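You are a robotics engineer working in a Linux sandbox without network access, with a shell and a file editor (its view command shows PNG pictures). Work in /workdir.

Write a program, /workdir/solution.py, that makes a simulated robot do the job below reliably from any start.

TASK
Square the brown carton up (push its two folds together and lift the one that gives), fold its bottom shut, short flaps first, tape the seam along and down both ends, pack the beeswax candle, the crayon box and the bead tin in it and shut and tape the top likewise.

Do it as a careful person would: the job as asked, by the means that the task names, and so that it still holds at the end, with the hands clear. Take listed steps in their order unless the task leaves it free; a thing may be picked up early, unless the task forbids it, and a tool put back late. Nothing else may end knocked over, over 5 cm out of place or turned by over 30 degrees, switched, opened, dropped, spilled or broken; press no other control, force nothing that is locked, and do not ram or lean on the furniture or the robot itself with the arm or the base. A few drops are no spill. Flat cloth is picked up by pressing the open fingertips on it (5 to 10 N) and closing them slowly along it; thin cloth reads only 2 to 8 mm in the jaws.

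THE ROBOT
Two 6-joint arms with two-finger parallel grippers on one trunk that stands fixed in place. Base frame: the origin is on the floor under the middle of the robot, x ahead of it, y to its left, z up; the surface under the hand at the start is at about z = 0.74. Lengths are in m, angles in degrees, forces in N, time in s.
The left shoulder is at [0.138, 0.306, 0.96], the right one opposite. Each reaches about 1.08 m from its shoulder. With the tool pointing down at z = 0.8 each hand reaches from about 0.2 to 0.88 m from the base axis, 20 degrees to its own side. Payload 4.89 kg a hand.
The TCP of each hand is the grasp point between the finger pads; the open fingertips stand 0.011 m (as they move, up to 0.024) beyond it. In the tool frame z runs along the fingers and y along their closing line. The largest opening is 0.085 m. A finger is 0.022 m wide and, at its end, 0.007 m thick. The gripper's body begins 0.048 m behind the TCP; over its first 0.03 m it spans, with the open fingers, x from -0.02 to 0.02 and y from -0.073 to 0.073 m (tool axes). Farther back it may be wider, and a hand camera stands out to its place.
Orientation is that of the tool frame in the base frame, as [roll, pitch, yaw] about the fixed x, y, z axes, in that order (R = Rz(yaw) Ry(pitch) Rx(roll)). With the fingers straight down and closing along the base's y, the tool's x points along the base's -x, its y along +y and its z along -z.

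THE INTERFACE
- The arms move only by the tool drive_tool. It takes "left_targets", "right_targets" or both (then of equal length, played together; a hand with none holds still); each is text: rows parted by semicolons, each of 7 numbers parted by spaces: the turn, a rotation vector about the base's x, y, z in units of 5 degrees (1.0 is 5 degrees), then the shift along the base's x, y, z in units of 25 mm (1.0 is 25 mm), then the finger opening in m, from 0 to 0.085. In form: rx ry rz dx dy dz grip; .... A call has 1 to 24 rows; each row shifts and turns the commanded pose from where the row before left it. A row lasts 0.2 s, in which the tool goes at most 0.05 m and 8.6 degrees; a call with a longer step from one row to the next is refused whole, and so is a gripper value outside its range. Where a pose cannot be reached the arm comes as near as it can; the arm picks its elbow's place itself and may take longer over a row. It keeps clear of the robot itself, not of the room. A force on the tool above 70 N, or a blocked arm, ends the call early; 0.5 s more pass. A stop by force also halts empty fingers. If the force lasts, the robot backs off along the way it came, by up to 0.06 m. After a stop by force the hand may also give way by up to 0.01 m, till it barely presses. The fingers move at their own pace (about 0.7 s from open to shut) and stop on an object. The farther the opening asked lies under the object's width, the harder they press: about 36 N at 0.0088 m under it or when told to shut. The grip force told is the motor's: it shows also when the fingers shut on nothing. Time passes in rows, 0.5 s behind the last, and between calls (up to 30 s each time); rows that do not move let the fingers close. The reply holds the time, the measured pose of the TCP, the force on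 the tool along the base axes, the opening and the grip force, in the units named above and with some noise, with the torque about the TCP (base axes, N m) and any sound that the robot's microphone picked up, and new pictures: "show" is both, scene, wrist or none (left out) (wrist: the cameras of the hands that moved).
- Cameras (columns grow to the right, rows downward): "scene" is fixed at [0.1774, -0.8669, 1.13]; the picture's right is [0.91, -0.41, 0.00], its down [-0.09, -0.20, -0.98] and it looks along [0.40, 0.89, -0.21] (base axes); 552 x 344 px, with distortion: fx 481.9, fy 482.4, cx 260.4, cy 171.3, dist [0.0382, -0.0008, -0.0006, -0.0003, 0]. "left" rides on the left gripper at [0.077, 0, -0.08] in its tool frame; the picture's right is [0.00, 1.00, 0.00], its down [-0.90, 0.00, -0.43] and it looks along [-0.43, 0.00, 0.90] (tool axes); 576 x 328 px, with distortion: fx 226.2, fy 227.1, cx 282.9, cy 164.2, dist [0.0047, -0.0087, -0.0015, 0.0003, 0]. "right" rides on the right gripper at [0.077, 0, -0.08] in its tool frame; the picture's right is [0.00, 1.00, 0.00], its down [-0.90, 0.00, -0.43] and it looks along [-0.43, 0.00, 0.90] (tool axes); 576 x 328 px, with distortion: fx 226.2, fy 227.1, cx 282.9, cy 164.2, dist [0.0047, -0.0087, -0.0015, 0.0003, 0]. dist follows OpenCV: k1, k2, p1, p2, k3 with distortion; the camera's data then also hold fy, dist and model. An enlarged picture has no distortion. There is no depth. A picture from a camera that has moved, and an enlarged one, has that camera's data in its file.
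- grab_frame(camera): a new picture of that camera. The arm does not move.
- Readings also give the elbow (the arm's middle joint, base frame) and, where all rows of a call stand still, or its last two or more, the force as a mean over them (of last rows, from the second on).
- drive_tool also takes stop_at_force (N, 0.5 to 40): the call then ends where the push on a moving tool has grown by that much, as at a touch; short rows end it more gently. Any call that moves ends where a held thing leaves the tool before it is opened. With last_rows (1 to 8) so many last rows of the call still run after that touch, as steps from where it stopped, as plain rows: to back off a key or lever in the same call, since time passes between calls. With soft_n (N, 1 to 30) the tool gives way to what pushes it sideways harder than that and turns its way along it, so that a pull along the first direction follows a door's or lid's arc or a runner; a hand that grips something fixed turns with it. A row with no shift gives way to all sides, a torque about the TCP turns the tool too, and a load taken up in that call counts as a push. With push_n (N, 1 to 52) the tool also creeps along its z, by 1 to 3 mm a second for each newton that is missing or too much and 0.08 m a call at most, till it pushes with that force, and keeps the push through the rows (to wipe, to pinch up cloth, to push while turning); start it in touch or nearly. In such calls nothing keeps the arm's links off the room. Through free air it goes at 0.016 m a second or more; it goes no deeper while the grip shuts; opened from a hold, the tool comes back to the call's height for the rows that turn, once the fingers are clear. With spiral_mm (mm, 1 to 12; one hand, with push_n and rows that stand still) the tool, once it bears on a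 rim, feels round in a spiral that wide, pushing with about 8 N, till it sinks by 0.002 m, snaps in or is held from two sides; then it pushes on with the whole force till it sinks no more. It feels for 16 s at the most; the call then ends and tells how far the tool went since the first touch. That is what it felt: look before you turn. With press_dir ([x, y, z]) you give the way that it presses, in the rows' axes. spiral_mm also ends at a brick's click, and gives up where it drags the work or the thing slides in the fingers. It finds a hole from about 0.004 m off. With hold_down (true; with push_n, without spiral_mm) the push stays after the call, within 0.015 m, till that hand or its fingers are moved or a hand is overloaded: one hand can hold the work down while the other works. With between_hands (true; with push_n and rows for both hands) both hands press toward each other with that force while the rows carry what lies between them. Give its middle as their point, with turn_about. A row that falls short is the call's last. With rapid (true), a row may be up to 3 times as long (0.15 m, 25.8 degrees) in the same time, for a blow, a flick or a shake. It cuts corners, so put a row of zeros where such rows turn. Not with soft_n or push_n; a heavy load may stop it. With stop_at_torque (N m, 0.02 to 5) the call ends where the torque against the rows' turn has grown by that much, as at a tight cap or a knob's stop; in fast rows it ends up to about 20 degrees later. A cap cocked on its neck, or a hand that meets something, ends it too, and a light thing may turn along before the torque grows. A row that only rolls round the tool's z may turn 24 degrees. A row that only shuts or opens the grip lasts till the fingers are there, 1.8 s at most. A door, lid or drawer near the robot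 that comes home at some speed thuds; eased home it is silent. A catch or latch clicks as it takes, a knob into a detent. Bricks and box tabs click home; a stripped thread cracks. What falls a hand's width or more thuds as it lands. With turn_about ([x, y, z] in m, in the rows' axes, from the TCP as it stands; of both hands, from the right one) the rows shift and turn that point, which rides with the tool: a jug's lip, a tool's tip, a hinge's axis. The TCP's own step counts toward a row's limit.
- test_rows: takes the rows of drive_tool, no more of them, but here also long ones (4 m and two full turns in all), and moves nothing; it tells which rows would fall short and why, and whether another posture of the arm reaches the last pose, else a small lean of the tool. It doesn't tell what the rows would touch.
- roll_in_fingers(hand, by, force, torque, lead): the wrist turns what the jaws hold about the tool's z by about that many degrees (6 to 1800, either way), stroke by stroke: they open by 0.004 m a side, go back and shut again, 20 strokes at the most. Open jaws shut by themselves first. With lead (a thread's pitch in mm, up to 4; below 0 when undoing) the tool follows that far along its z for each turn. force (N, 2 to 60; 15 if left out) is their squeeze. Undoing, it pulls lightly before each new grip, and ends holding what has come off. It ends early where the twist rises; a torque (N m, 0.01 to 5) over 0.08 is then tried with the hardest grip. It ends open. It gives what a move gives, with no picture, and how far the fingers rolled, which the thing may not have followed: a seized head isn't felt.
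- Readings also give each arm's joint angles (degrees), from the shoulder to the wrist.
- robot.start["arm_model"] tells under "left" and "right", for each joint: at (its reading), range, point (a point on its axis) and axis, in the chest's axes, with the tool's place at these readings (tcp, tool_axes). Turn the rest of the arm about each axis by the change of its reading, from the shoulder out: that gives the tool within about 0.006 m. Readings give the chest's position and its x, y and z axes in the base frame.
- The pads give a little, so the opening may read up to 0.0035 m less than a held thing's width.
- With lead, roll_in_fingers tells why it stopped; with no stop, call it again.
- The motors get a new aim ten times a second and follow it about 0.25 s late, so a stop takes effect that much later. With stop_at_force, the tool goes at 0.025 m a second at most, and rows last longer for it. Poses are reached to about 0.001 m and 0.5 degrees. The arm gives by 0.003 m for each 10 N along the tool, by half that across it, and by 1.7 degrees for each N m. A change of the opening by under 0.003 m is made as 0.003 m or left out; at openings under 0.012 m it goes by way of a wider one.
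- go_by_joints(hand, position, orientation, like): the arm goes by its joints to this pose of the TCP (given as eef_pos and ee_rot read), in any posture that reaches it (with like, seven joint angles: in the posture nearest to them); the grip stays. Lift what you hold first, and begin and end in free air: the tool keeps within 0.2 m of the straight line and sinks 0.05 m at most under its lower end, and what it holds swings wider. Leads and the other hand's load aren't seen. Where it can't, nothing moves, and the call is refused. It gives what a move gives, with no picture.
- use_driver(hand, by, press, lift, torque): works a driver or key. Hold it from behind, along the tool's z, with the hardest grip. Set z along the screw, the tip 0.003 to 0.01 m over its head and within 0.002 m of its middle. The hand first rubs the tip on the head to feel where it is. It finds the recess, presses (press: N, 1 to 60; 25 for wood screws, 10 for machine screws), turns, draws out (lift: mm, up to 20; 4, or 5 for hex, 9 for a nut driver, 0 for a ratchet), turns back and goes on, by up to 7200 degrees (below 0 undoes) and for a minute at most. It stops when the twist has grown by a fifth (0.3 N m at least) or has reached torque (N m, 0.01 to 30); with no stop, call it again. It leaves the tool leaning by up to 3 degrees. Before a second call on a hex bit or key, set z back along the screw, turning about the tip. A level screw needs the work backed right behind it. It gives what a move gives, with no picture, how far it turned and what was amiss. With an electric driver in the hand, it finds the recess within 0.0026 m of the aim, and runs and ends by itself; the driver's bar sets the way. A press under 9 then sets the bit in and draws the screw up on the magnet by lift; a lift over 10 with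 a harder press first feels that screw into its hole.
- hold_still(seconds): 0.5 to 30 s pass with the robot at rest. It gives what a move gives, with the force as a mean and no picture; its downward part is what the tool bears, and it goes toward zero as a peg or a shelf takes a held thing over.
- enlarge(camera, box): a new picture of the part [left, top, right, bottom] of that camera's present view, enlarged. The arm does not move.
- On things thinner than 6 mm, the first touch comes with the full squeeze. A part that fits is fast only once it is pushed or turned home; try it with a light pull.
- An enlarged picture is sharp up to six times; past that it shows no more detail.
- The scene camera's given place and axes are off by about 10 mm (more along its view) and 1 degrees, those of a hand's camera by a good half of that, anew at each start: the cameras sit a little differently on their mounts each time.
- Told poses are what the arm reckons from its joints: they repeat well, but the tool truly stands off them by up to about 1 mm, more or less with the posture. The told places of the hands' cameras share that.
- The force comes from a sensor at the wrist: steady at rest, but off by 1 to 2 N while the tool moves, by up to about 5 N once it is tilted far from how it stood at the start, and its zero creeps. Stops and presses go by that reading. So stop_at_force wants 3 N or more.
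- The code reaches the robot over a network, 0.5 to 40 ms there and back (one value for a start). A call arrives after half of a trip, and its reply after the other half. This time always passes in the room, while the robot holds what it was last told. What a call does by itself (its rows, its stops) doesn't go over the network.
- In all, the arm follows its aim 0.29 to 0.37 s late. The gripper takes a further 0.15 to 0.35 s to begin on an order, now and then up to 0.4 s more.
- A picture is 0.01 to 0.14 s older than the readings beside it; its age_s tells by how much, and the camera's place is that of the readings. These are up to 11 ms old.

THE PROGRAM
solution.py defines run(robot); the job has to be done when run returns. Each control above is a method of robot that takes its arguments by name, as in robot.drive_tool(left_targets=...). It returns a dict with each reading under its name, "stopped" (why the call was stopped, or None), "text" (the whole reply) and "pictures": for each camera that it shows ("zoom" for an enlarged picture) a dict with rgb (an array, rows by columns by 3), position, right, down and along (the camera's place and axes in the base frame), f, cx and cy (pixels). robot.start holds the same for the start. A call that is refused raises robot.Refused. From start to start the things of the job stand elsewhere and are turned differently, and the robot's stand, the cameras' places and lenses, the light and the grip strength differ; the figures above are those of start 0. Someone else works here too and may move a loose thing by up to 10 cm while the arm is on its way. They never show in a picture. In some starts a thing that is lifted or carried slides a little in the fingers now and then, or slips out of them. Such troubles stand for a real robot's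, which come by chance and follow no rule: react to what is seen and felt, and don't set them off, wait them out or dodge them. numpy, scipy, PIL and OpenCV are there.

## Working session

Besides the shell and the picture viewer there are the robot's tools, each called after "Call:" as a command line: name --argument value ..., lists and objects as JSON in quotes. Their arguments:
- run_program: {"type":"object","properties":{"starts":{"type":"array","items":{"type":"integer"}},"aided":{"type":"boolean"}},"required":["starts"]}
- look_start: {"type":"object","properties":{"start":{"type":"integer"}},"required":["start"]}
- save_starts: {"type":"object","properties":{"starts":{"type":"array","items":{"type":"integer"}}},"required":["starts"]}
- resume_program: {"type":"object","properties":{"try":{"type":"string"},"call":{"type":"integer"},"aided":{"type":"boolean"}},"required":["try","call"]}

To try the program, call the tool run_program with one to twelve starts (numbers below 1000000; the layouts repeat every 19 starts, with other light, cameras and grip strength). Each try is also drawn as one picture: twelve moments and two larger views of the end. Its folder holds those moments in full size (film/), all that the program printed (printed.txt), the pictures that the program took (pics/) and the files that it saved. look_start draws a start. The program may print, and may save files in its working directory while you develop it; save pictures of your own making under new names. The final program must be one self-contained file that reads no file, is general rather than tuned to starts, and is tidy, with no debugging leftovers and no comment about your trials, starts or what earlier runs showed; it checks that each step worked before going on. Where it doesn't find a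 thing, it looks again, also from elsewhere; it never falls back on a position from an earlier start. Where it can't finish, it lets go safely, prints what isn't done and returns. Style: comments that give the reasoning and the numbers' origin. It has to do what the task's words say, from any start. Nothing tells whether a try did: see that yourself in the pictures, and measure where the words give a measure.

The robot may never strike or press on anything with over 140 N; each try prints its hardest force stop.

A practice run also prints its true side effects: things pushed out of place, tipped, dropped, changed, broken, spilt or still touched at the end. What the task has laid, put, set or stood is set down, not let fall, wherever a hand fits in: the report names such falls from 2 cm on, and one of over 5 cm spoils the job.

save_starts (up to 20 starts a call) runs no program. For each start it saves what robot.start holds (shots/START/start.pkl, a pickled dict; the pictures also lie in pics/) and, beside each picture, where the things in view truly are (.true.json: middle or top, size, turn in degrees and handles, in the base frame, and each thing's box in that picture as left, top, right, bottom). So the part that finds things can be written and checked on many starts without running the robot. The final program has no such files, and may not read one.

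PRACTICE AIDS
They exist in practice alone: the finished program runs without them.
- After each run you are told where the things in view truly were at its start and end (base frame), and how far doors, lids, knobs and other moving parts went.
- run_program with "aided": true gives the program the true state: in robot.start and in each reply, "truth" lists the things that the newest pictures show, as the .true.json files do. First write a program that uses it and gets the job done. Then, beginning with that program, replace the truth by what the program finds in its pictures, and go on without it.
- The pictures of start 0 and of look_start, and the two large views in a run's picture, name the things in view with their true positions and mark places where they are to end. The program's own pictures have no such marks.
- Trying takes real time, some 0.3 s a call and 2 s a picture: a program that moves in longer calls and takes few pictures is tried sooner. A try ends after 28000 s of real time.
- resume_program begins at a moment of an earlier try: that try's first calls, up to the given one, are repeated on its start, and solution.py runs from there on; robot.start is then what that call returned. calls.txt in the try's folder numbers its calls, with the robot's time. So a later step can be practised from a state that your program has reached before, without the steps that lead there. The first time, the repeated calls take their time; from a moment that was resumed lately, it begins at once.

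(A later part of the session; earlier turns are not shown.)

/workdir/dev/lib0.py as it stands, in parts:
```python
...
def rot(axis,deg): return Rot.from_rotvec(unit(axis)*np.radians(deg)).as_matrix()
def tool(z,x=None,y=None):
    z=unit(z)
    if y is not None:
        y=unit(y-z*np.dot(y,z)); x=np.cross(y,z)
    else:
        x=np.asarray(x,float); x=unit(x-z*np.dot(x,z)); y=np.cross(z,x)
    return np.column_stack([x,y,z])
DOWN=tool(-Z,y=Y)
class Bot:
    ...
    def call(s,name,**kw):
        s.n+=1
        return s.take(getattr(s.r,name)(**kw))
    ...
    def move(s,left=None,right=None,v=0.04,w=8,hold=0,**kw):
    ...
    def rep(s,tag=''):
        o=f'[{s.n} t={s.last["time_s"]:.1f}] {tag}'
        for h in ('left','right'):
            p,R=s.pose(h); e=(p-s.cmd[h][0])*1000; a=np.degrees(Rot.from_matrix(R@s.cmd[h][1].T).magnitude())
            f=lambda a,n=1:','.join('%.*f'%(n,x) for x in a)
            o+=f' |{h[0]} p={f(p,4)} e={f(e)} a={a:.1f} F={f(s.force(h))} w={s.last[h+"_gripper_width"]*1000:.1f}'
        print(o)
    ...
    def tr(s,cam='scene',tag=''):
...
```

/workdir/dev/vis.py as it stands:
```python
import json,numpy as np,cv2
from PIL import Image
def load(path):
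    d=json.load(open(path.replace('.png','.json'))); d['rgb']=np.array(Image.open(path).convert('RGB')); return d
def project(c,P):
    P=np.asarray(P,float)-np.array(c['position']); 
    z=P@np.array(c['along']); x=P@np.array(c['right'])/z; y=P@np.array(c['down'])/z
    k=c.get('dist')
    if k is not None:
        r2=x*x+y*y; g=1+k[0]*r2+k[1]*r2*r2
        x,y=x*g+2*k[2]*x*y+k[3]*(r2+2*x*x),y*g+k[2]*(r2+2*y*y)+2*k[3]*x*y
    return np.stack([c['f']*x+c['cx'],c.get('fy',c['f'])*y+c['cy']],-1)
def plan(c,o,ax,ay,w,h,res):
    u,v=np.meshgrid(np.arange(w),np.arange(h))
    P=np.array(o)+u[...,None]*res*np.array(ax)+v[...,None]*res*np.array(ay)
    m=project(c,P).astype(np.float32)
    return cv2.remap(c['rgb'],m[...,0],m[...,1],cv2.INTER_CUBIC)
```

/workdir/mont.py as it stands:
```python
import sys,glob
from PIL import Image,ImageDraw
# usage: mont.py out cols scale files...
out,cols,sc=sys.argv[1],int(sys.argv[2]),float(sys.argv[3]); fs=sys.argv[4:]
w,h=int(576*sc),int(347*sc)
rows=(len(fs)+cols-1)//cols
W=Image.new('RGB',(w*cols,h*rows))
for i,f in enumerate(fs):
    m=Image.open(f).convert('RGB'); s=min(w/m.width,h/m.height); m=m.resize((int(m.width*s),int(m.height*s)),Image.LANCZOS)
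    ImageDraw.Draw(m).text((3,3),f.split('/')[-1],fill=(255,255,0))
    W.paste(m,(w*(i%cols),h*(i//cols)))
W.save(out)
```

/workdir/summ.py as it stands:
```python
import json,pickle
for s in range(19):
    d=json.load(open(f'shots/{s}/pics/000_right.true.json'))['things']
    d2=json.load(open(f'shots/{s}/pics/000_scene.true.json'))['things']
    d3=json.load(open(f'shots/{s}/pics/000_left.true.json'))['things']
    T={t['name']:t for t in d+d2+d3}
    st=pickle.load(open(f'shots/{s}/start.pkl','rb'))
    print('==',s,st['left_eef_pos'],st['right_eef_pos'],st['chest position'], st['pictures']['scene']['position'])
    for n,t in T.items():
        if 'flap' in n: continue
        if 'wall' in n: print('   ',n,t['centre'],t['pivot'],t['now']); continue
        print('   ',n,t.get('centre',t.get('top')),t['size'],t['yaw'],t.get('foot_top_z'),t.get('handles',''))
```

Call:
run_program --starts '[14]' --aided true

```text
start 14: the program ran to its end; ended at 38 s after 34 calls; force stops 0; side effects: parcel is still touched; parcel right is still touched; parcel left is still touched; picture: runs/008_start14/film.png
truly, at the start (base frame, m): brown carton middle [0.712, 0.116, 0.742], turned -90.0 degrees; beeswax candle middle [0.802, 0.424, 0.765], turned 101.0 degrees; brown carton inside top [0.667, 0.115, 0.818], turned -90.0 degrees; crayon box middle [0.716, 0.407, 0.763], turned 101.0 degrees; bead tin middle [0.63, 0.39, 0.763], turned 101.0 degrees; brown carton back bottom flap middle [0.624, -0.035, 0.751], turned to 0.0 degrees (shut 90.0, open 0.0); brown carton right bottom flap middle [0.628, -0.07, 0.744], turned to -0.0 degrees (shut 90.0, open 0.0); brown carton back wall middle [0.713, -0.034, 0.751], turned to 178.0 degrees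 (shut 90.0, open 0.0); brown carton front bottom flap middle [0.623, 0.115, 0.742], turned to 0.0 degrees (shut 90.0, open 0.0); brown carton left bottom flap middle [0.627, 0.15, 0.748], turned to 0.0 degrees (shut 90.0, open 0.0); red project board middle [0.716, 0.407, 0.744], turned 101.0 degrees; brown carton left wall middle [0.712, 0.151, 0.748], turned to 2.0 degrees (shut 90.0, open 0.0); brown carton back top flap middle [0.802, -0.034, 0.751], turned to 0.0 degrees (shut 90.0, open 0.0); blue tape gun middle [0.669, -0.248, 0.769], turned -11.0 degrees; brown carton front top flap middle [0.801, 0.116, 0.742], turned to 0.0 degrees (shut 90.0, open 0.0); brown carton left top flap middle [0.797, 0.151, 0.748], turned to 0.0 degrees (shut 90.0, open 0.0)
truly, at the end (base frame, m): brown carton middle [0.712, 0.098, 0.802], turned -90.0 degrees; beeswax candle middle [0.802, 0.424, 0.765], turned 101.0 degrees; crayon box middle [0.716, 0.407, 0.763], turned 101.0 degrees; bead tin middle [0.63, 0.39, 0.763], turned 101.0 degrees; brown carton left wall middle [0.712, 0.128, 0.909], turned to 68.8 degrees (shut 90.0, open 0.0); brown carton right wall middle [0.712, -0.057, 0.785], turned to 68.8 degrees (shut 90.0, open 0.0); brown carton left bottom flap middle [0.627, 0.128, 0.909], turned to 0.0 degrees (shut 90.0, open 0.0); brown carton back wall middle [0.712, -0.026, 0.892], turned to 111.2 degrees (shut 90.0, open 0.0); brown carton left top flap middle [0.797, 0.129, 0.909], turned to 0.0 degrees (shut 90.0, open 0.0); brown carton right bottom flap middle [0.627, -0.057, 0.785], turned to 0.1 degrees (shut 90.0, open 0.0); brown carton right top flap middle [0.797, -0.057, 0.785], turned to -0.0 degrees (shut 90.0, open 0.0); blue tape gun middle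 [0.669, -0.248, 0.769], turned -11.0 degrees; brown carton back bottom flap middle [0.623, -0.027, 0.892], turned to 0.0 degrees (shut 90.0, open 0.0); brown carton back top flap middle [0.801, -0.026, 0.892], turned to 0.0 degrees (shut 90.0, open 0.0); brown carton front bottom flap middle [0.623, 0.098, 0.802], turned to -0.0 degrees (shut 90.0, open 0.0); brown carton front top flap middle [0.801, 0.098, 0.802], turned to -0.0 degrees (shut 90.0, open 0.0)
truly, parts that move: brown carton back bottom flap turns from 90 (shut) to 0 (open) degrees: 0 at the start, 0 to 0 on the way, 0 at the end; brown carton right bottom flap turns from 90 (shut) to 0 (open) degrees: -0 at the start, -0 to 0.1 on the way, 0.1 at the end; brown carton back wall turns from 90 (shut) to 0 (open) degrees: 178 at the start, 51.6 to 178 on the way, 111.2 at the end; brown carton front bottom flap turns from 90 (shut) to 0 (open) degrees: 0 at the start, 0 to 0 on the way, -0 at the end; brown carton left bottom flap turns from 90 (shut) to 0 (open) degrees: 0 at the start, 0 to 0 on the way, 0 at the end; brown carton left wall turns from 90 (shut) to 0 (open) degrees: 2 at the start, 2 to 128.4 on the way, 68.8 at the end; brown carton back top flap turns from 90 (shut) to 0 (open) degrees: 0 at the start, 0 to 0 on the way, 0 at the end; brown carton front top flap turns from 90 (shut) to 0 (open) degrees: 0 at the start, 0 to 0 on the way, -0 at the end
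[2 t=6.0]  |l p=0.7121,0.2366,0.7616 e=0.1,6.6,0.1 a=1.3 F=0.2,17.8,-0.5 w=50.4 |r p=0.7129,-0.1547,0.7619 e=0.9,-6.7,0.4 a=0.7 F=0.1,-18.9,1.1 w=50.4
open (10, 0, 0.007) FL [0.39, 13.9, 0.41] FR [0.27, -13.85, 1.23] ang [168.0, 12.0] 10
 (20, 0, 0.005) FL [0.59, 10.45, 1.6] FR [0.98, -10.34, 0.84] ang [22.3, 157.7, 22.3] 20
 (25, 15, 0.003) FL [0.49, 5.0, 0.53] FR [-0.49, -5.83, -0.46] ang [42.1, 42.1, 137.9] 25
 (30, 30, 0.002) FL [0.52, 3.19, -0.4] FR [-0.56, -3.88, -0.93] ang [61.5, 61.5, 118.5] 30
back (25, 25, 0.002) FL [0.28, 2.36, 0.21] FR [-0.19, -2.82, -0.09] ang [52.2, 52.2, 127.8] 25
 (45, 45, 0.002) FL [0.24, 1.55, -0.47] FR [-0.21, -2.35, -1.36] ang [92.8, 92.8, 87.2] 45
back (40, 40, 0.002) FL [0.38, 1.55, 0.37] FR [0.29, -2.25, -0.11] ang [82.9, 82.9, 97.1] 40
back (35, 35, 0.002) FL [0.11, 1.88, 0.51] FR [0.01, -2.44, -0.15] ang [72.7, 72.7, 107.3] 35
 (55, 55, 0.002) FL [0.04, 1.54, -0.26] FR [0.11, -2.22, -0.94] ang [112.7, 112.7, 67.3] 55
 (63, 63, 0.002) FL [-0.08, 1.36, 0.21] FR [0.23, -1.61, -0.72] ang [128.4, 128.4, 51.6] 64
back (58, 58, 0.002) FL [0.29, 1.06, 0.9] FR [0.6, -2.27, 0.93] ang [118.6, 61.4] 59
back (53, 53, 0.002) FL [-0.31, 2.17, 1.71] FR [0.17, -2.66, 0.61] ang [108.5, 71.5, 108.5] 54
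back (48, 48, 0.002) FL [-0.08, 1.97, 1.92] FR [0.49, -1.82, 0.12] ang [98.7, 98.7, 81.3] 49
back (43, 43, 0.002) FL [-0.23, 2.04, 1.3] FR [0.48, -1.3, 0.4] ang [88.7, 88.7, 91.3] 44
back (38, 38, 0.002) FL [-0.28, 2.27, 1.6] FR [0.03, -2.63, 0.8] ang [78.7, 78.7, 101.3] 39
back (33, 33, 0.002) FL [0.11, 3.52, 2.24] FR [1.2, -2.92, 1.79] ang [68.8, 68.8, 111.2] 34
```

```bash
cd /workdir
cat > dev/kin.py <<'E'
import numpy as np
X,Y,Z=np.eye(3)
LIM=np.array([[-170,170],[-95,112],[2,164],[-66,273],[-170,170],[-175,175]])
def wrap(a): return (a+180)%360-180
def ik(hand,p,R,flip=False):
    "joint angles (6) and key points; None if out of reach"
    sg=1 if hand=='right' else -1
    base=np.array([0.06,-0.42*sg,0.96]); z=R[:,2]; w=p-0.242*z-base
    d=np.hypot(w[0],w[1])
    if d<0.14: return None
    a=np.arctan2(w[1],w[0])-sg*np.arcsin(0.134/d)
    er=np.array([np.cos(a),np.sin(a),0]); el=np.cross(Z,er)
    link=np.cross(z,el); n=np.linalg.norm(link)
    if n<1e-6: return None
    link/=n
    if flip: link=-link
    psi=np.degrees(np.arctan2(-link[2],link@er))
    q6=np.degrees(np.arctan2(z@np.cross(el,link),sg*z@el))
    k=w-0.1*link; r,h=k@er,k[2]; D=np.hypot(r,h)
    c=(D*D-0.425**2-0.392**2)/(2*0.425*0.392)
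    if abs(c)>1: return None
    q4=np.arccos(c); q2=np.arctan2(r,h)-np.arctan2(0.392*np.sin(q4),0.425+0.392*np.cos(q4))
    q5=np.degrees(q2+q4)-psi
    q5=(q5+66+10)%360-76
    # roll: zero where tool x = -link
    q7=sg*np.degrees(np.arctan2(np.cross(-link,R[:,0])@z,-link@R[:,0]))
    q=np.array([sg*np.degrees(a),np.degrees(q2),np.degrees(q4),q5,q6,q7])
    elbow=base+0.425*(np.sin(q2)*er+np.cos(q2)*Z)
    w1=base+r*er+h*Z
    return q,dict(base=base,elbow=elbow,w1=w1,w2=w1+sg*0.134*el,wc=w+base,tcp=p,lat=sg*el)
if __name__=='__main__':
    from scipy.spatial.transform import Rotation as Rot
    for h,p,e,q in (('left',[0.4594,0.5288,1.0033],[180,0.1,-179.9],[-34.2,-10.5,120.3,109.9,89.9,-34.1]),('right',[0.5611,0.0082,1.0733],[-179.9,0.1,180],[28.8,21.5,74.4,95.9,90.1,28.8]),
      ('right',[0.7893,-0.2732,0.8561],[-151.8,26.0,-41.6],[-10.7,42.1,81.4,117.0,52.9,-144.7]),('left',[0.5507,0.2806,1.1798],[153.8,-89.8,-63.7],[-27.3,13.8,89.8,14.1,27.3,0.5])):
        print(np.round(ik(h,np.array(p),Rot.from_euler('xyz',e,degrees=True).as_matrix())[0],1),q)
E
python3 dev/kin.py
cat > /tmp/a.py <<'E'
import sys,glob,json; sys.path.insert(0,'dev')
from vis import *
ims=[]
for s in range(19):
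    res=0.004; w,h=400,220
    out=None
    for cam in ('left','right'):
        c=load(f'shots/{s}/pics/000_{cam}.png')
        im=plan(c,np.array([1.1,0.8,0.74]),[0,-1,0],[-1,0,0],w,h,res).copy()
        if out is None: out=im
        else:
            m=(im.max(2)>40); out[m]=im[m]
    im=out
    for x in (0.4,0.6,0.8,1.0):
        v=int(round((1.1-x)/res)); cv2.line(im,(0,v),(w,v),(255,255,0),1)
    for y in np.arange(-0.8,0.8,0.2):
        u=int(round((0.8-y)/res)); cv2.line(im,(u,0),(u,h),(255,255,0) if abs(y)>.01 else (255,0,0),1)
    cv2.putText(im,str(s),(5,20),0,0.7,(255,255,255),2)
    ims.append(im)
ims.append(ims[0]*0)
Image.fromarray(np.vstack([np.hstack(ims[i:i+4]) for i in range(0,20,4)])).save('m.png')
E
python3 /tmp/a.py
```

```text
[-34.2 -10.5 120.3 109.9  89.9 -34.1] [-34.2, -10.5, 120.3, 109.9, 89.9, -34.1]
[28.8 21.4 74.5 95.9 90.1 28.8] [28.8, 21.5, 74.4, 95.9, 90.1, 28.8]
[ -10.7   42.1   81.5  117.1   52.9 -144.7] [-10.7, 42.1, 81.4, 117.0, 52.9, -144.7]
[-27.3  13.7  89.9  14.   27.2   0.4] [-27.3, 13.8, 89.8, 14.1, 27.3, 0.5]
```

View /workdir/m.png

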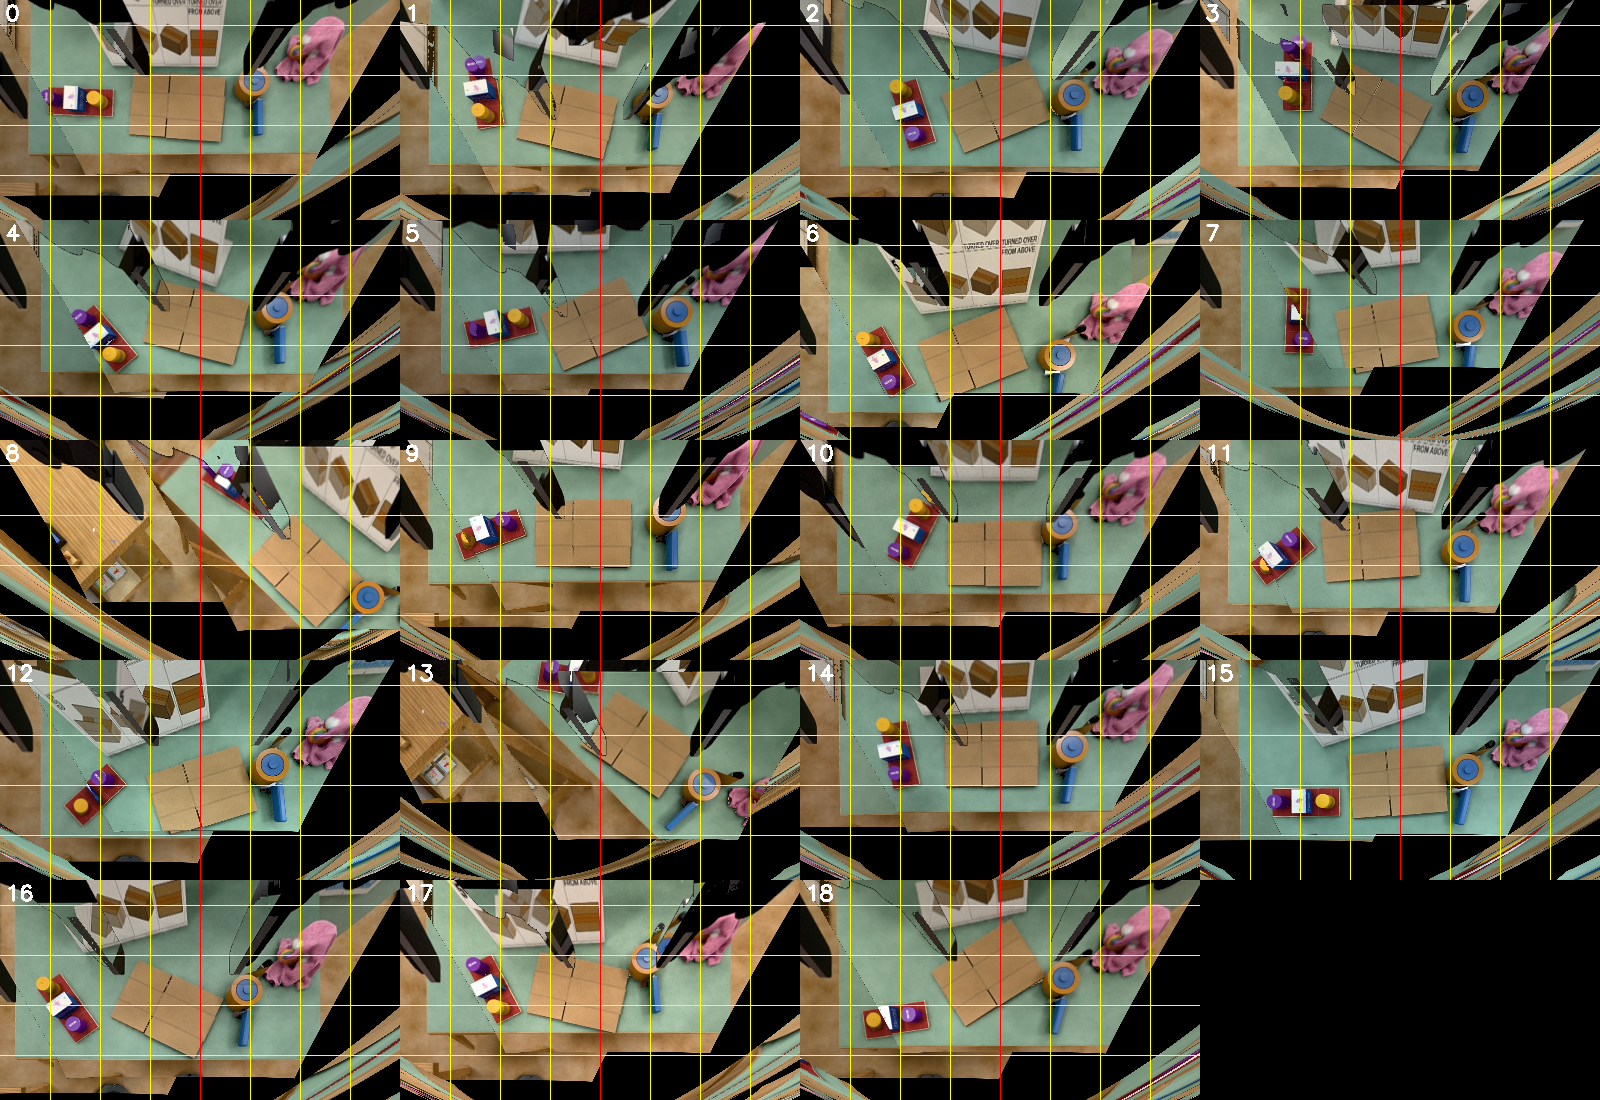

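```bash
cd /workdir; cat >> dev/lib0.py <<'E'
TZ=0.74
def square(b,B1,u1):
    c=b.truth['brown carton']; o=np.array(c['centre']); o[2]=TZ+0.0035
    u0=rot(Z,c['yaw'])@X; B0=o+u0*0.11
    turn=np.degrees(np.arctan2(np.cross(u0,u1)[2],u0@u1))
    def at(be,ga,sq,k=0,up=0,ll=0,lr=0):
        u=rot(Z,turn*k)@u0; v=np.cross(Z,u); B=B0+(B1-B0)*k*[1,1,0]+up*Z
        be,ga=np.radians([be,ga]); out=[]
        for P,sg,c,lean in ((B+0.22*(-np.cos(be)*u+np.sin(be)*Z),-1,0.018,ll),(B+0.15*(np.cos(ga)*u+np.sin(ga)*Z),1,0.0128,lr)):
            R=rot(np.cross(Z,u),lean)@tool(-Z,x=sg*u)
            out.append((P-c*R[:,2]+R[:,0]*(0.012-sq),R,0.05))
        return out
    def go(seq,v=0.01,**kw):
        P=[at(*s) for s in seq]
        b.move(left=[p[0] for p in P],right=[p[1] for p in P],v=v,**kw); b.rep(str(seq[-1]))
    go([(0,2,-0.012,0,0.2),(0,2,-0.012,0,0.0)],v=0.04)
    go([(0,2,0.008)],v=0.004)
    go([(1,1,.008),(2,0,.008),(3,0,.008),(4,0,.008),(6,0,.008),(10,0,.007),(15,0,.006),(20,0,.005)])
    go([(25,5,.004,0,.002),(27,15,.003,0,.005),(33,27,.002,0,.01),(40,35,.002,0.5,.01),(48,44,.001,1,.01),(62,30,0,1,.006,10,10),(74,18,0,1,.003,20,22),(84,8,0,1,0,30,30)],v=0.012)
    b.tr()
    go([(84,8,-0.02,1,0,30,30)],v=0.004); b.tr()
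    go([(84,8,-0.05,1,0.03,30,30)],v=0.02)
def clamp_pose(C,u,az,gap,lam=40,op=0.07):
    v=np.cross(Z,u); a,l=np.radians([az,lam]); d=v*np.sin(a)-Z*np.cos(a); out={}
    for h,sg in (('left',1),('right',-1)):
        n=sg*u; R=tool(np.cos(l)*n+np.sin(l)*d,x=np.sin(l)*n-np.cos(l)*d)
        out[h]=(C-n*(0.0785+gap)-0.016*R[:,2]-0.011*R[:,0],R,op)
    return out
def both(b,seq,**kw):
    return b.move(left=[s['left'] for s in seq],right=[s['right'] for s in seq],**kw)
def turn(b,C,u,h0,h1,C1):
    C=np.array([C[0],C[1],TZ+h0]); C1=np.array([C1[0],C1[1],TZ+h1])
    both(b,[clamp_pose(C+0.15*Z,u,45,0.04),clamp_pose(C,u,45,0.03)]); b.rep('pre')
    both(b,[clamp_pose(C,u,45,-0.003)],v=0.006); b.rep('squeeze'); b.tr()
    seq=[]
    for a in np.arange(0,91,7.5):
        k=a/90; t=np.radians(a); P=C+(C1-C)*k; P[2]=TZ+h0*np.cos(t)+h1*np.sin(t)+0.012
        seq.append(clamp_pose(P,u,45-a,-0.003))
    both(b,seq,v=0.015); b.rep('turned'); b.tr()
    both(b,[clamp_pose(C1,u,-45,-0.003)],v=0.004); b.rep('down')
    both(b,[clamp_pose(C1,u,-45,0.03)],v=0.006); b.tr()
    both(b,[clamp_pose(C1+0.15*Z,u,-45,0.05)])
E
cat > dev/e5.py <<'E'
def run(robot):
    b=Bot(robot); u=-Y
    square(b,np.array([0.645,0.14,0]),u)
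    b.move(left=([0.6,0.3,1.08],DOWN),right=([0.6,-0.15,1.08],DOWN)); b.tr()
    c=np.array(b.truth['brown carton']['centre'])
    turn(b,c+u*0.077,u,0.1135,0.126,[0.645,0.065])
    b.move(left=([0.6,0.3,1.08],DOWN),right=([0.6,-0.15,1.08],DOWN)); b.tr()
    for k,t in b.truth.items():
        if 'carton' in k: print(k,t.get('centre'),t.get('pivot'),t.get('handles'),t.get('top'))
E
cat dev/lib0.py dev/e5.py > solution.py
```

```text
(no output)
```

Call:
run_program --starts '[14]' --aided true

```text
start 14: the program ran to its end; ended at 41 s after 22 calls; force stops 0; side effects: none; picture: runs/009_start14/film.png
truly, at the start (base frame, m): brown carton middle [0.712, 0.116, 0.742], turned -90.0 degrees; beeswax candle middle [0.802, 0.424, 0.765], turned 101.0 degrees; brown carton inside top [0.667, 0.115, 0.818], turned -90.0 degrees; crayon box middle [0.716, 0.407, 0.763], turned 101.0 degrees; bead tin middle [0.63, 0.39, 0.763], turned 101.0 degrees; brown carton back bottom flap middle [0.624, -0.035, 0.751], turned to 0.0 degrees (shut 90.0, open 0.0); brown carton right bottom flap middle [0.628, -0.07, 0.744], turned to -0.0 degrees (shut 90.0, open 0.0); brown carton back wall middle [0.713, -0.034, 0.751], turned to 178.0 degrees (shut 90.0, open 0.0); brown carton front bottom flap middle [0.623, 0.115, 0.742], turned to 0.0 degrees (shut 90.0, open 0.0); brown carton left bottom flap middle [0.627, 0.15, 0.748], turned to 0.0 degrees (shut 90.0, open 0.0); red project board middle [0.716, 0.407, 0.744], turned 101.0 degrees; brown carton left wall middle [0.712, 0.151, 0.748], turned to 2.0 degrees (shut 90.0, open 0.0); brown carton back top flap middle [0.802, -0.034, 0.751], turned to 0.0 degrees (shut 90.0, open 0.0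); blue tape gun middle [0.669, -0.248, 0.769], turned -11.0 degrees; brown carton front top flap middle [0.801, 0.116, 0.742], turned to 0.0 degrees (shut 90.0, open 0.0); brown carton left top flap middle [0.797, 0.151, 0.748], turned to 0.0 degrees (shut 90.0, open 0.0)
truly, at the end (base frame, m): brown carton middle [0.659, 0.241, 0.746], turned -92.0 degrees; beeswax candle middle [0.802, 0.424, 0.765], turned 101.0 degrees; brown carton inside top [0.614, 0.239, 0.823], turned -92.0 degrees; crayon box middle [0.716, 0.407, 0.763], turned 101.0 degrees; bead tin middle [0.63, 0.39, 0.763], turned 101.0 degrees; brown carton left bottom flap middle [0.576, 0.286, 0.785], turned to 0.1 degrees (shut 90.0, open 0.0); brown carton left wall middle [0.66, 0.283, 0.785], turned to 26.4 degrees (shut 90.0, open 0.0); brown carton left top flap middle [0.745, 0.28, 0.785], turned to 0.0 degrees (shut 90.0, open 0.0); brown carton back bottom flap middle [0.565, 0.107, 0.811], turned to 0.0 degrees (shut 90.0, open 0.0); brown carton back wall middle [0.654, 0.104, 0.811], turned to 153.6 degrees (shut 90.0, open 0.0); brown carton front bottom flap middle [0.57, 0.244, 0.746], turned to 0.1 degrees (shut 90.0, open 0.0); blue tape gun middle [0.669, -0.248, 0.769], turned -11.0 degrees; brown carton back top flap middle [0.743, 0.1, 0.811], turned to 0.0 degrees (shut 90.0, open 0.0); brown carton front top flap middle [0.748, 0.237, 0.746], turned to 0.1 degrees (shut 90.0, open 0.0); red project board middle [0.716, 0.407, 0.744], turned 101.0 degrees; brown carton right bottom flap middle [0.568, 0.065, 0.773], turned to 1.2 degrees (shut 90.0, open 0.0)
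truly, parts that move: brown carton back bottom flap turns from 90 (shut) to 0 (open) degrees: 0 at the start, 0 to 0 on the way, 0 at the end; brown carton right bottom flap turns from 90 (shut) to 0 (open) degrees: -0 at the start, -0 to 1.2 on the way, 1.2 at the end; brown carton back wall turns from 90 (shut) to 0 (open) degrees: 178 at the start, 86.7 to 178 on the way, 153.6 at the end; brown carton front bottom flap turns from 90 (shut) to 0 (open) degrees: 0 at the start, 0 to 0.1 on the way, 0.1 at the end; brown carton left bottom flap turns from 90 (shut) to 0 (open) degrees: 0 at the start, 0 to 0.1 on the way, 0.1 at the end; brown carton left wall turns from 90 (shut) to 0 (open) degrees: 2 at the start, 2 to 93.3 on the way, 26.4 at the end; brown carton back top flap turns from 90 (shut) to 0 (open) degrees: 0 at the start, 0 to 0 on the way, 0 at the end; brown carton front top flap turns from 90 (shut) to 0 (open) degrees: 0 at the start, 0 to 0.1 on the way, 0.1 at the end
lt=76
[9 t=20.3] (84, 8, -0.05, 1, 0.03, 30, 30) |l p=0.6442,0.2090,1.0394 e=-0.8,1.3,0.5 a=0.1 F=-0.6,1.0,-0.3 w=50.4 |r p=0.6455,-0.0701,0.7746 e=0.5,-1.5,0.1 a=0.2 F=1.2,-0.8,0.9 w=50.4
 back B=0 back T=0 back wall=145 front B=0 left B=0 left T=0 left wall=35 right B=1 right wall=35 c=[0.659, 0.237, 0.746] yaw=-92.0 tilt=2
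[12 t=27.2] pre |l p=0.6561,0.2888,0.8551 e=-1.6,1.0,0.3 a=0.2 F=-0.1,-1.4,-0.6 w=70.3 |r p=0.6577,0.0302,0.8547 e=0.0,-2.0,-0.1 a=0.3 F=2.0,-1.7,1.4 w=70.3
[13 t=29.0] squeeze |l p=0.6565,0.2557,0.8547 e=-1.2,0.9,-0.1 a=0.2 F=0.2,-0.8,-1.7 w=70.3 |r p=0.6575,0.0631,0.8547 e=-0.2,-2.1,-0.1 a=0.3 F=1.9,-2.7,0.7 w=70.3
 back B=0 back T=0 back wall=154 front B=0 front T=0 left B=0 left T=0 left wall=26 right B=1 c=[0.659, 0.241, 0.746] yaw=-92.0 tilt=2
[15 t=32.9] turned |l p=0.6448,0.1601,0.8793 e=-1.5,0.3,-0.0 a=0.3 F=0.4,0.3,-2.0 w=70.3 |r p=0.6462,-0.0313,0.8799 e=-0.1,-1.5,0.6 a=0.3 F=2.6,-1.2,2.9 w=70.3
 back B=0 back T=0 back wall=154 front B=0 front T=0 left B=0 left T=0 left wall=26 right B=1 right wall=26 c=[0.659, 0.241, 0.746] yaw=-92.0 tilt=2
[17 t=34.2] down |l p=0.6450,0.1604,0.8674 e=-1.3,0.6,0.1 a=0.3 F=0.8,0.0,-2.2 w=70.3 |r p=0.6467,-0.0323,0.8670 e=0.4,-2.5,-0.3 a=0.2 F=3.4,-1.0,3.3 w=70.3
 back B=0 back T=0 back wall=154 front B=0 front T=0 left B=0 left T=0 left wall=26 right B=1 right wall=26 c=[0.659, 0.241, 0.746] yaw=-92.0 tilt=2
 back B=0 back T=0 back wall=154 front B=0 front T=0 left B=0 left T=0 left wall=26 right B=1 c=[0.659, 0.241, 0.746] yaw=-92.0 tilt=2
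brown carton [0.659, 0.241, 0.746] None None None
brown carton inside None None None [0.614, 0.239, 0.823]
brown carton left bottom flap [0.576, 0.286, 0.785] [0.614, 0.284, 0.785] [[0.545, 0.265, 0.795]] None
brown carton left wall [0.66, 0.283, 0.785] [0.658, 0.214, 0.814] None None
brown carton left top flap [0.745, 0.28, 0.785] [0.707, 0.281, 0.785] [[0.775, 0.279, 0.785]] None
brown carton back bottom flap [0.565, 0.107, 0.811] [0.603, 0.105, 0.811] [[0.534, 0.072, 0.81]] None
brown carton back wall [0.654, 0.104, 0.811] [0.65, -0.006, 0.805] None None
brown carton front bottom flap [0.57, 0.244, 0.746] [0.608, 0.242, 0.746] [[0.542, 0.28, 0.748]] None
brown carton back top flap [0.743, 0.1, 0.811] [0.705, 0.102, 0.811] [[0.773, 0.099, 0.811]] None
brown carton front top flap [0.748, 0.237, 0.746] [0.71, 0.239, 0.746] [[0.777, 0.236, 0.746]] None
brown carton right bottom flap [0.568, 0.065, 0.773] [0.606, 0.063, 0.772] [[0.539, 0.088, 0.764]] None
```

```bash
cd /workdir; D=$(ls -d runs/* | tail -1); head -c 2500 $D/printed.txt; cp $D/film.png m.png
```

```text
[1 t=4.0] (0, 2, -0.012, 0, 0.0) |l p=0.7118,0.2499,0.7623 e=-0.2,-0.1,0.8 a=0.2 F=-0.3,-0.3,0.7 w=50.4 |r p=0.7127,-0.1685,0.7623 e=0.7,-0.6,0.8 a=0.2 F=0.0,-1.0,0.3 w=50.4
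[2 t=5.7] (0, 2, 0.008) |l p=0.7120,0.2369,0.7620 e=0.0,6.9,0.5 a=0.9 F=0.3,17.3,0.3 w=50.4 |r p=0.7129,-0.1546,0.7619 e=0.9,-6.7,0.4 a=0.7 F=0.1,-18.9,1.6 w=50.8
[3 t=8.5] (20, 0, 0.005) |l p=0.7123,0.2246,0.8385 e=0.3,4.9,1.8 a=0.8 F=0.1,14.0,2.9 w=50.4 |r p=0.7134,-0.1548,0.7614 e=1.4,-3.8,5.1 a=0.2 F=-1.5,-11.8,12.1 w=51.1
[5 t=17.4] (84, 8, 0, 1, 0, 30, 30) |l p=0.6445,0.1649,0.9852 e=-0.5,0.5,1.3 a=0.3 F=0.2,3.1,3.2 w=50.4 |r p=0.6452,-0.0263,0.7691 e=0.2,-1.0,-0.4 a=0.3 F=1.4,-2.5,0.0 w=50.4
 back B=0 back T=0 back wall=89 front B=0 front T=0 left B=0 left T=0 left wall=91 right B=0 right T=-0 c=[0.645, 0.155, 0.853] yaw=-88.0 tilt=85
[7 t=19.0] (84, 8, -0.02, 1, 0, 30, 30) |l p=0.6444,0.1827,0.9945 e=-0.6,1.0,0.6 a=0.1 F=-0.7,1.6,0.1 w=50.4 |r p=0.6457,-0.0410,0.7642 e=0.7,1.7,4.7 a=0.4 F=2.1,6.3,10.7 w=50.8
 back B=0 back T=0 back wall=105 front B=0 front T=0 left B=0 left T=0 left wall=75 right B=0 right T=-0 c=[0.647, 0.159, 0.864] yaw=-84.0 tilt=76
[9 t=20.3] (84, 8, -0.05, 1, 0.03, 30, 30) |l p=0.6442,0.2090,1.0394 e=-0.8,1.3,0.5 a=0.1 F=-0.6,1.0,-0.3 w=50.4 |r p=0.6455,-0.0701,0.7746 e=0.5,-1.5,0.1 a=0.2 F=1.2,-0.8,0.9 w=50.4
 back B=0 back T=0 back wall=145 front B=0 left B=0 left T=0 left wall=35 right B=1 right wall=35 c=[0.659, 0.237, 0.746] yaw=-92.0 tilt=2
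[12 t=27.2] pre |l p=0.6561,0.2888,0.8551 e=-1.6,1.0,0.3 a=0.2 F=-0.1,-1.4,-0.6 w=70.3 |r p=0.6577,0.0302,0.8547 e=0.0,-2.0,-0.1 a=0.3 F=2.0,-1.7,1.4 w=70.3
[13 t=29.0] squeeze |l p=0.6565,0.2557,0.8547 e=-1.2,0.9,-0.1 a=0.2 F=0.2,-0.8,-1.7 w=70.3 |r p=0.6575,0.0631,0.8547 e=-0.2,-2.1,-0.1 a=0.3 F=1.9,-2.7,0.7 w=70.3
 back B=0 back T=0 back wall=154 front B=0 front T=0 left B=0 left T=0 left wall=26 right B=1 c=[0.659, 0.241, 0.746] yaw=-92.0 tilt=2
[15 t=32.9] turned |l p=0.6448,0.1601,0.8793 e=-1.5,0.3,-0.0 a=0.3 F=0.4,0.3,-2.0 w=70.3 |r p=0.6462,-0.0313,0.8799 e=-0.1,-1.5,0.6 a=0.3 F=2.6,-1.2,2.9 w=70.3
 back B=0 back T=0 back wall=154 front B=0 front T=0 left B=0 left T=0 left wall=26 right B=1 right wall=26 c=[0.659, 0.241, 0.746] yaw=-92.0 tilt=2
[17 t=34.2] down |l p=0.6450,0.1604,0.8674 e=-1.3,0.6,0.1 a=0.3 F=0.8,0.0,-2.2 w=70.3 |r p=0.6467,-0.0323,0.8670 e=0.4,-2.5,-0.3 a=0.2 F=3.4,-1.0,3.3 w=70.3
 back B=0 back T=0 back wall=154 front B=0 front T=0 left B=0 left T=0 left wall=26 right B=1 right wall=26 c
```

View /workdir/m.png

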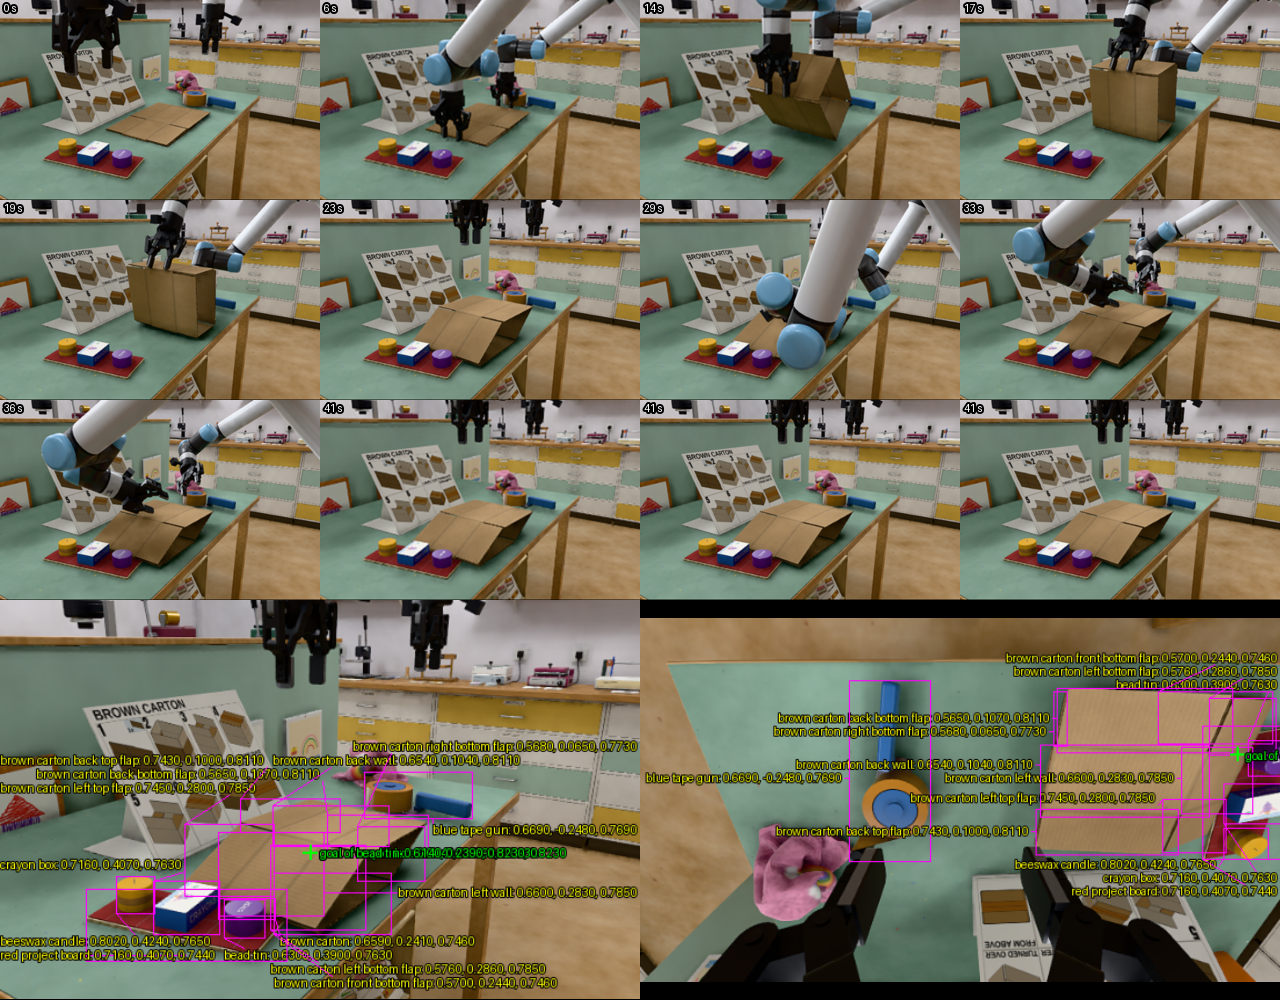

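```bash
cd /workdir; python3 - <<'E'
s=open('dev/lib0.py').read()
a=s.index("    go([(0,2,-0.012,0,0.2)"); e=s.index("def clamp_pose")
s=s[:a]+"""    go([(0,0,-0.012,0,0.2),(0,0,-0.012,0,0.0)],v=0.04)
    go([(0,0,0.008)],v=0.004)
    go([(1,0,.008),(2,0,.008),(3,0,.008),(4,0,.008),(6,0,.008),(10,0,.007),(15,0,.006),(20,0,.005)])
    return at,go
"""+s[e:]
s=s.replace("(B+0.15*(np.cos(ga)*u+np.sin(ga)*Z),1,0.0128,lr)","(B+0.15*(np.cos(ga)*u+np.sin(ga)*Z),1,0.018,lr)")
open('dev/lib0.py','w').write(s)
E
cat > dev/e5.py <<'E'
def run(robot):
    b=Bot(robot); u=-Y
    at,go=square(b,np.array([0.645,0.1,0]),u)
    b.rep=lambda t='':None
    def m(tag,t=1.0):
        r=b.call('hold_still',seconds=t); L,R=np.array(r['left_mean force']),np.array(r['right_mean force'])
        print(tag,'t=%.0f'%r['time_s'],'sq %.2f'%((L[1]-R[1])/2),'Fz %.2f %.2f'%(L[2],R[2]))
    go([(25,5,.004,0,.002),(27,15,.003,0,.008),(30,25,.001,0,.015)],v=0.012); m(55)
    for a in (35,45):
        go([(a,a,0,0,.015)]); m(2*a)
    m('wait',10); m(90)
    for a,l in ((55,0),(65,5),(72,15),(78,25)):
        go([(a,a,0,0,.015,-l,l)]); m(2*a)
    b.tr(); m('wait',10); m('')
    for a,l in ((72,15),(65,5),(60,0),(55,0),(50,0),(45,0),(40,0),(35,0),(30,0),(25,0)):
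        go([(a,a,0,0,.015,-l,l)]); m(2*a)
        if a in (55,45,35,25): b.tr()
    b.move(left=([0.7,0.32,0.87],),right=([0.7,-0.18,0.87],),v=0.01); b.tr()
    for t in (5,10,30): m('',t); b.tr()
E
cat dev/lib0.py dev/e5.py > solution.py
```

```text
(no output)
```

Call:
run_program --starts '[14]' --aided true

```text
start 14: the program ran to its end; ended at 132 s after 54 calls; force stops 0; side effects: none; picture: runs/010_start14/film.png
truly, at the start (base frame, m): brown carton middle [0.712, 0.116, 0.742], turned -90.0 degrees; beeswax candle middle [0.802, 0.424, 0.765], turned 101.0 degrees; brown carton inside top [0.667, 0.115, 0.818], turned -90.0 degrees; crayon box middle [0.716, 0.407, 0.763], turned 101.0 degrees; bead tin middle [0.63, 0.39, 0.763], turned 101.0 degrees; brown carton back bottom flap middle [0.624, -0.035, 0.751], turned to 0.0 degrees (shut 90.0, open 0.0); brown carton right bottom flap middle [0.628, -0.07, 0.744], turned to -0.0 degrees (shut 90.0, open 0.0); brown carton back wall middle [0.713, -0.034, 0.751], turned to 178.0 degrees (shut 90.0, open 0.0); brown carton front bottom flap middle [0.623, 0.115, 0.742], turned to 0.0 degrees (shut 90.0, open 0.0); brown carton left bottom flap middle [0.627, 0.15, 0.748], turned to 0.0 degrees (shut 90.0, open 0.0); red project board middle [0.716, 0.407, 0.744], turned 101.0 degrees; brown carton left wall middle [0.712, 0.151, 0.748], turned to 2.0 degrees (shut 90.0, open 0.0); brown carton back top flap middle [0.802, -0.034, 0.751], turned to 0.0 degrees (shut 90.0, open 0.0); blue tape gun middle [0.669, -0.248, 0.769], turned -11.0 degrees; brown carton front top flap middle [0.801, 0.116, 0.742], turned to 0.0 degrees (shut 90.0, open 0.0); brown carton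 left top flap middle [0.797, 0.151, 0.748], turned to 0.0 degrees (shut 90.0, open 0.0)
truly, at the end (base frame, m): brown carton middle [0.713, 0.06, 0.846], turned -91.0 degrees; beeswax candle middle [0.802, 0.424, 0.765], turned 101.0 degrees; crayon box middle [0.716, 0.407, 0.763], turned 101.0 degrees; bead tin middle [0.63, 0.39, 0.763], turned 101.0 degrees; brown carton back wall middle [0.712, -0.093, 0.848], turned to 110.2 degrees (shut 90.0, open 0.0); brown carton back bottom flap middle [0.623, -0.092, 0.848], turned to -0.0 degrees (shut 90.0, open 0.0); blue tape gun middle [0.669, -0.248, 0.769], turned -11.0 degrees; brown carton back top flap middle [0.8, -0.094, 0.848], turned to -0.0 degrees (shut 90.0, open 0.0); red project board middle [0.716, 0.407, 0.744], turned 101.0 degrees; brown carton right bottom flap middle [0.627, -0.053, 0.742], turned to 0.6 degrees (shut 90.0, open 0.0); brown carton left wall middle [0.713, 0.022, 0.952], turned to 69.8 degrees (shut 90.0, open 0.0); brown carton left bottom flap middle [0.628, 0.022, 0.952], turned to 0.0 degrees (shut 90.0, open 0.0); brown carton left top flap middle [0.798, 0.021, 0.952], turned to 0.0 degrees (shut 90.0, open 0.0); brown carton front bottom flap middle [0.624, 0.061, 0.846], turned to 0.0 degrees (shut 90.0, open 0.0); brown carton front top flap middle [0.802, 0.059, 0.846], turned to 0.0 degrees (shut 90.0, open 0.0); leaflet middle [0.979, 0.105, 0.873], turned -88.0 degrees
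truly, parts that move: brown carton back bottom flap turns from 90 (shut) to 0 (open) degrees: 0 at the start, 0 to 0 on the way, -0 at the end; brown carton right bottom flap turns from 90 (shut) to 0 (open) degrees: -0 at the start, -0 to 0.6 on the way, 0.6 at the end; brown carton back wall turns from 90 (shut) to 0 (open) degrees: 178 at the start, 45 to 178 on the way, 110.2 at the end; brown carton front bottom flap turns from 90 (shut) to 0 (open) degrees: 0 at the start, 0 to 0 on the way, 0 at the end; brown carton left bottom flap turns from 90 (shut) to 0 (open) degrees: 0 at the start, 0 to 0 on the way, 0 at the end; brown carton left wall turns from 90 (shut) to 0 (open) degrees: 2 at the start, 2 to 135.1 on the way, 69.8 at the end; brown carton back top flap turns from 90 (shut) to 0 (open) degrees: 0 at the start, 0 to 0 on the way, -0 at the end; brown carton front top flap turns from 90 (shut) to 0 (open) degrees: 0 at the start, 0 to 0 on the way, 0 at the end
 (0, 0, 0.008) |l p=0.7120,0.2369,0.7620 e=0.0,6.9,0.5 a=0.9 F=0.3,17.3,0.3 w=50.4 |r p=0.7129,-0.1546,0.7619 e=0.9,-6.6,0.4 a=0.7 F=0.1,-18.9,1.6 w=50.8
[3 t=8.5] (20, 0, 0.005) |l p=0.7118,0.2245,0.8379 e=-0.2,4.8,1.2 a=0.7 F=0.7,12.6,1.9 w=50.4 |r p=0.7131,-0.1551,0.7618 e=1.1,-4.1,0.3 a=0.4 F=-0.1,-11.7,0.3 w=50.8
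55 t=12 sq 3.30 Fz -0.67 -0.78
70 t=15 sq 3.10 Fz -0.24 -0.96
90 t=18 sq 1.85 Fz -0.52 -1.41
wait t=28 sq 1.85 Fz -0.53 -1.44
90 t=30 sq 1.83 Fz -0.55 -1.42
110 t=33 sq 2.20 Fz -0.44 -0.60
130 t=36 sq 2.98 Fz -0.78 0.69
144 t=39 sq 7.08 Fz -3.55 2.85
156 t=42 sq 38.00 Fz 11.38 -12.78
 back B=-0 back T=-0 back wall=45 front B=0 front T=0 left B=0 left T=0 left wall=135 right B=1 c=[0.714, 0.075, 0.868] yaw=81.0 tilt=94
wait t=53 sq 37.98 Fz 11.35 -12.71
 t=54 sq 37.97 Fz 11.35 -12.66
   stopped: stopped in row 3 (left hand): the held thing left the tool; the commanded pose is now the 
144 t=58 sq 1.65 Fz -0.58 -0.01
130 t=61 sq 2.67 Fz 0.75 1.17
120 t=64 sq 2.12 Fz 8.12 -0.31
110 t=66 sq 3.70 Fz 16.66 0.50
 back B=-0 back T=-0 back wall=110 front B=0 front T=0 left B=0 left T=0 left wall=70 right B=1 c=[0.715, 0.093, 0.844] yaw=-91.0 tilt=67
   stopped: stopped in row 2 (left hand): the held thing left the tool; the commanded pose is now the 
100 t=69 sq 0.07 Fz 0.16 0.09
90 t=72 sq 0.01 Fz 0.36 1.01
 back B=-0 back T=-0 back wall=110 front B=0 front T=0 left B=0 left T=0 left wall=70 right B=1 c=[0.713, 0.06, 0.846] yaw=-91.0 tilt=70
80 t=74 sq 0.15 Fz 0.23 -0.18
70 t=77 sq -0.02 Fz 0.57 0.09
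 back B=-0 back T=-0 back wall=110 front B=0 front T=0 left B=0 left T=0 left wall=70 right B=1 c=[0.713, 0.06, 0.846] yaw=-91.0 tilt=70
60 t=80 sq 0.03 Fz 0.35 0.60
50 t=82 sq 0.07 Fz 0.35 -0.20
 back B=-0 back T=-0 back wall=110 front B=0 front T=0 left B=0 left T=0 left wall=70 right B=1 c=[0.713, 0.06, 0.846] yaw=-91.0 tilt=70
 back B=-0 back T=-0 back wall=110 front B=0 front T=0 left B=0 left T=0 left wall=70 right B=1 c=[0.713, 0.06, 0.846] yaw=-91.0 tilt=70
 t=91 sq -0.14 Fz 0.01 0.05
 back B=-0 back T=-0 back wall=110 front B=0 front T=0 left B=0 left T=0 left wall=70 right B=1 c=[0.713, 0.06, 0.846] yaw=-91.0 tilt=70
 t=101 sq -0.12 Fz 0.02 0.03
 back B=-0 back T=-0 back wall=110 front B=0 front T=0 left B=0 left T=0 left wall=70 right B=1 c=[0.713, 0.06, 0.846] yaw=-91.0 tilt=70
 t=132 sq -0.11 Fz -0.01 0.12
 back B=-0 back T=-0 back wall=110 front B=0 front T=0 left B=0 left T=0 left wall=70 right B=1 c=[0.713, 0.06, 0.846] yaw=-91.0 tilt=70
```

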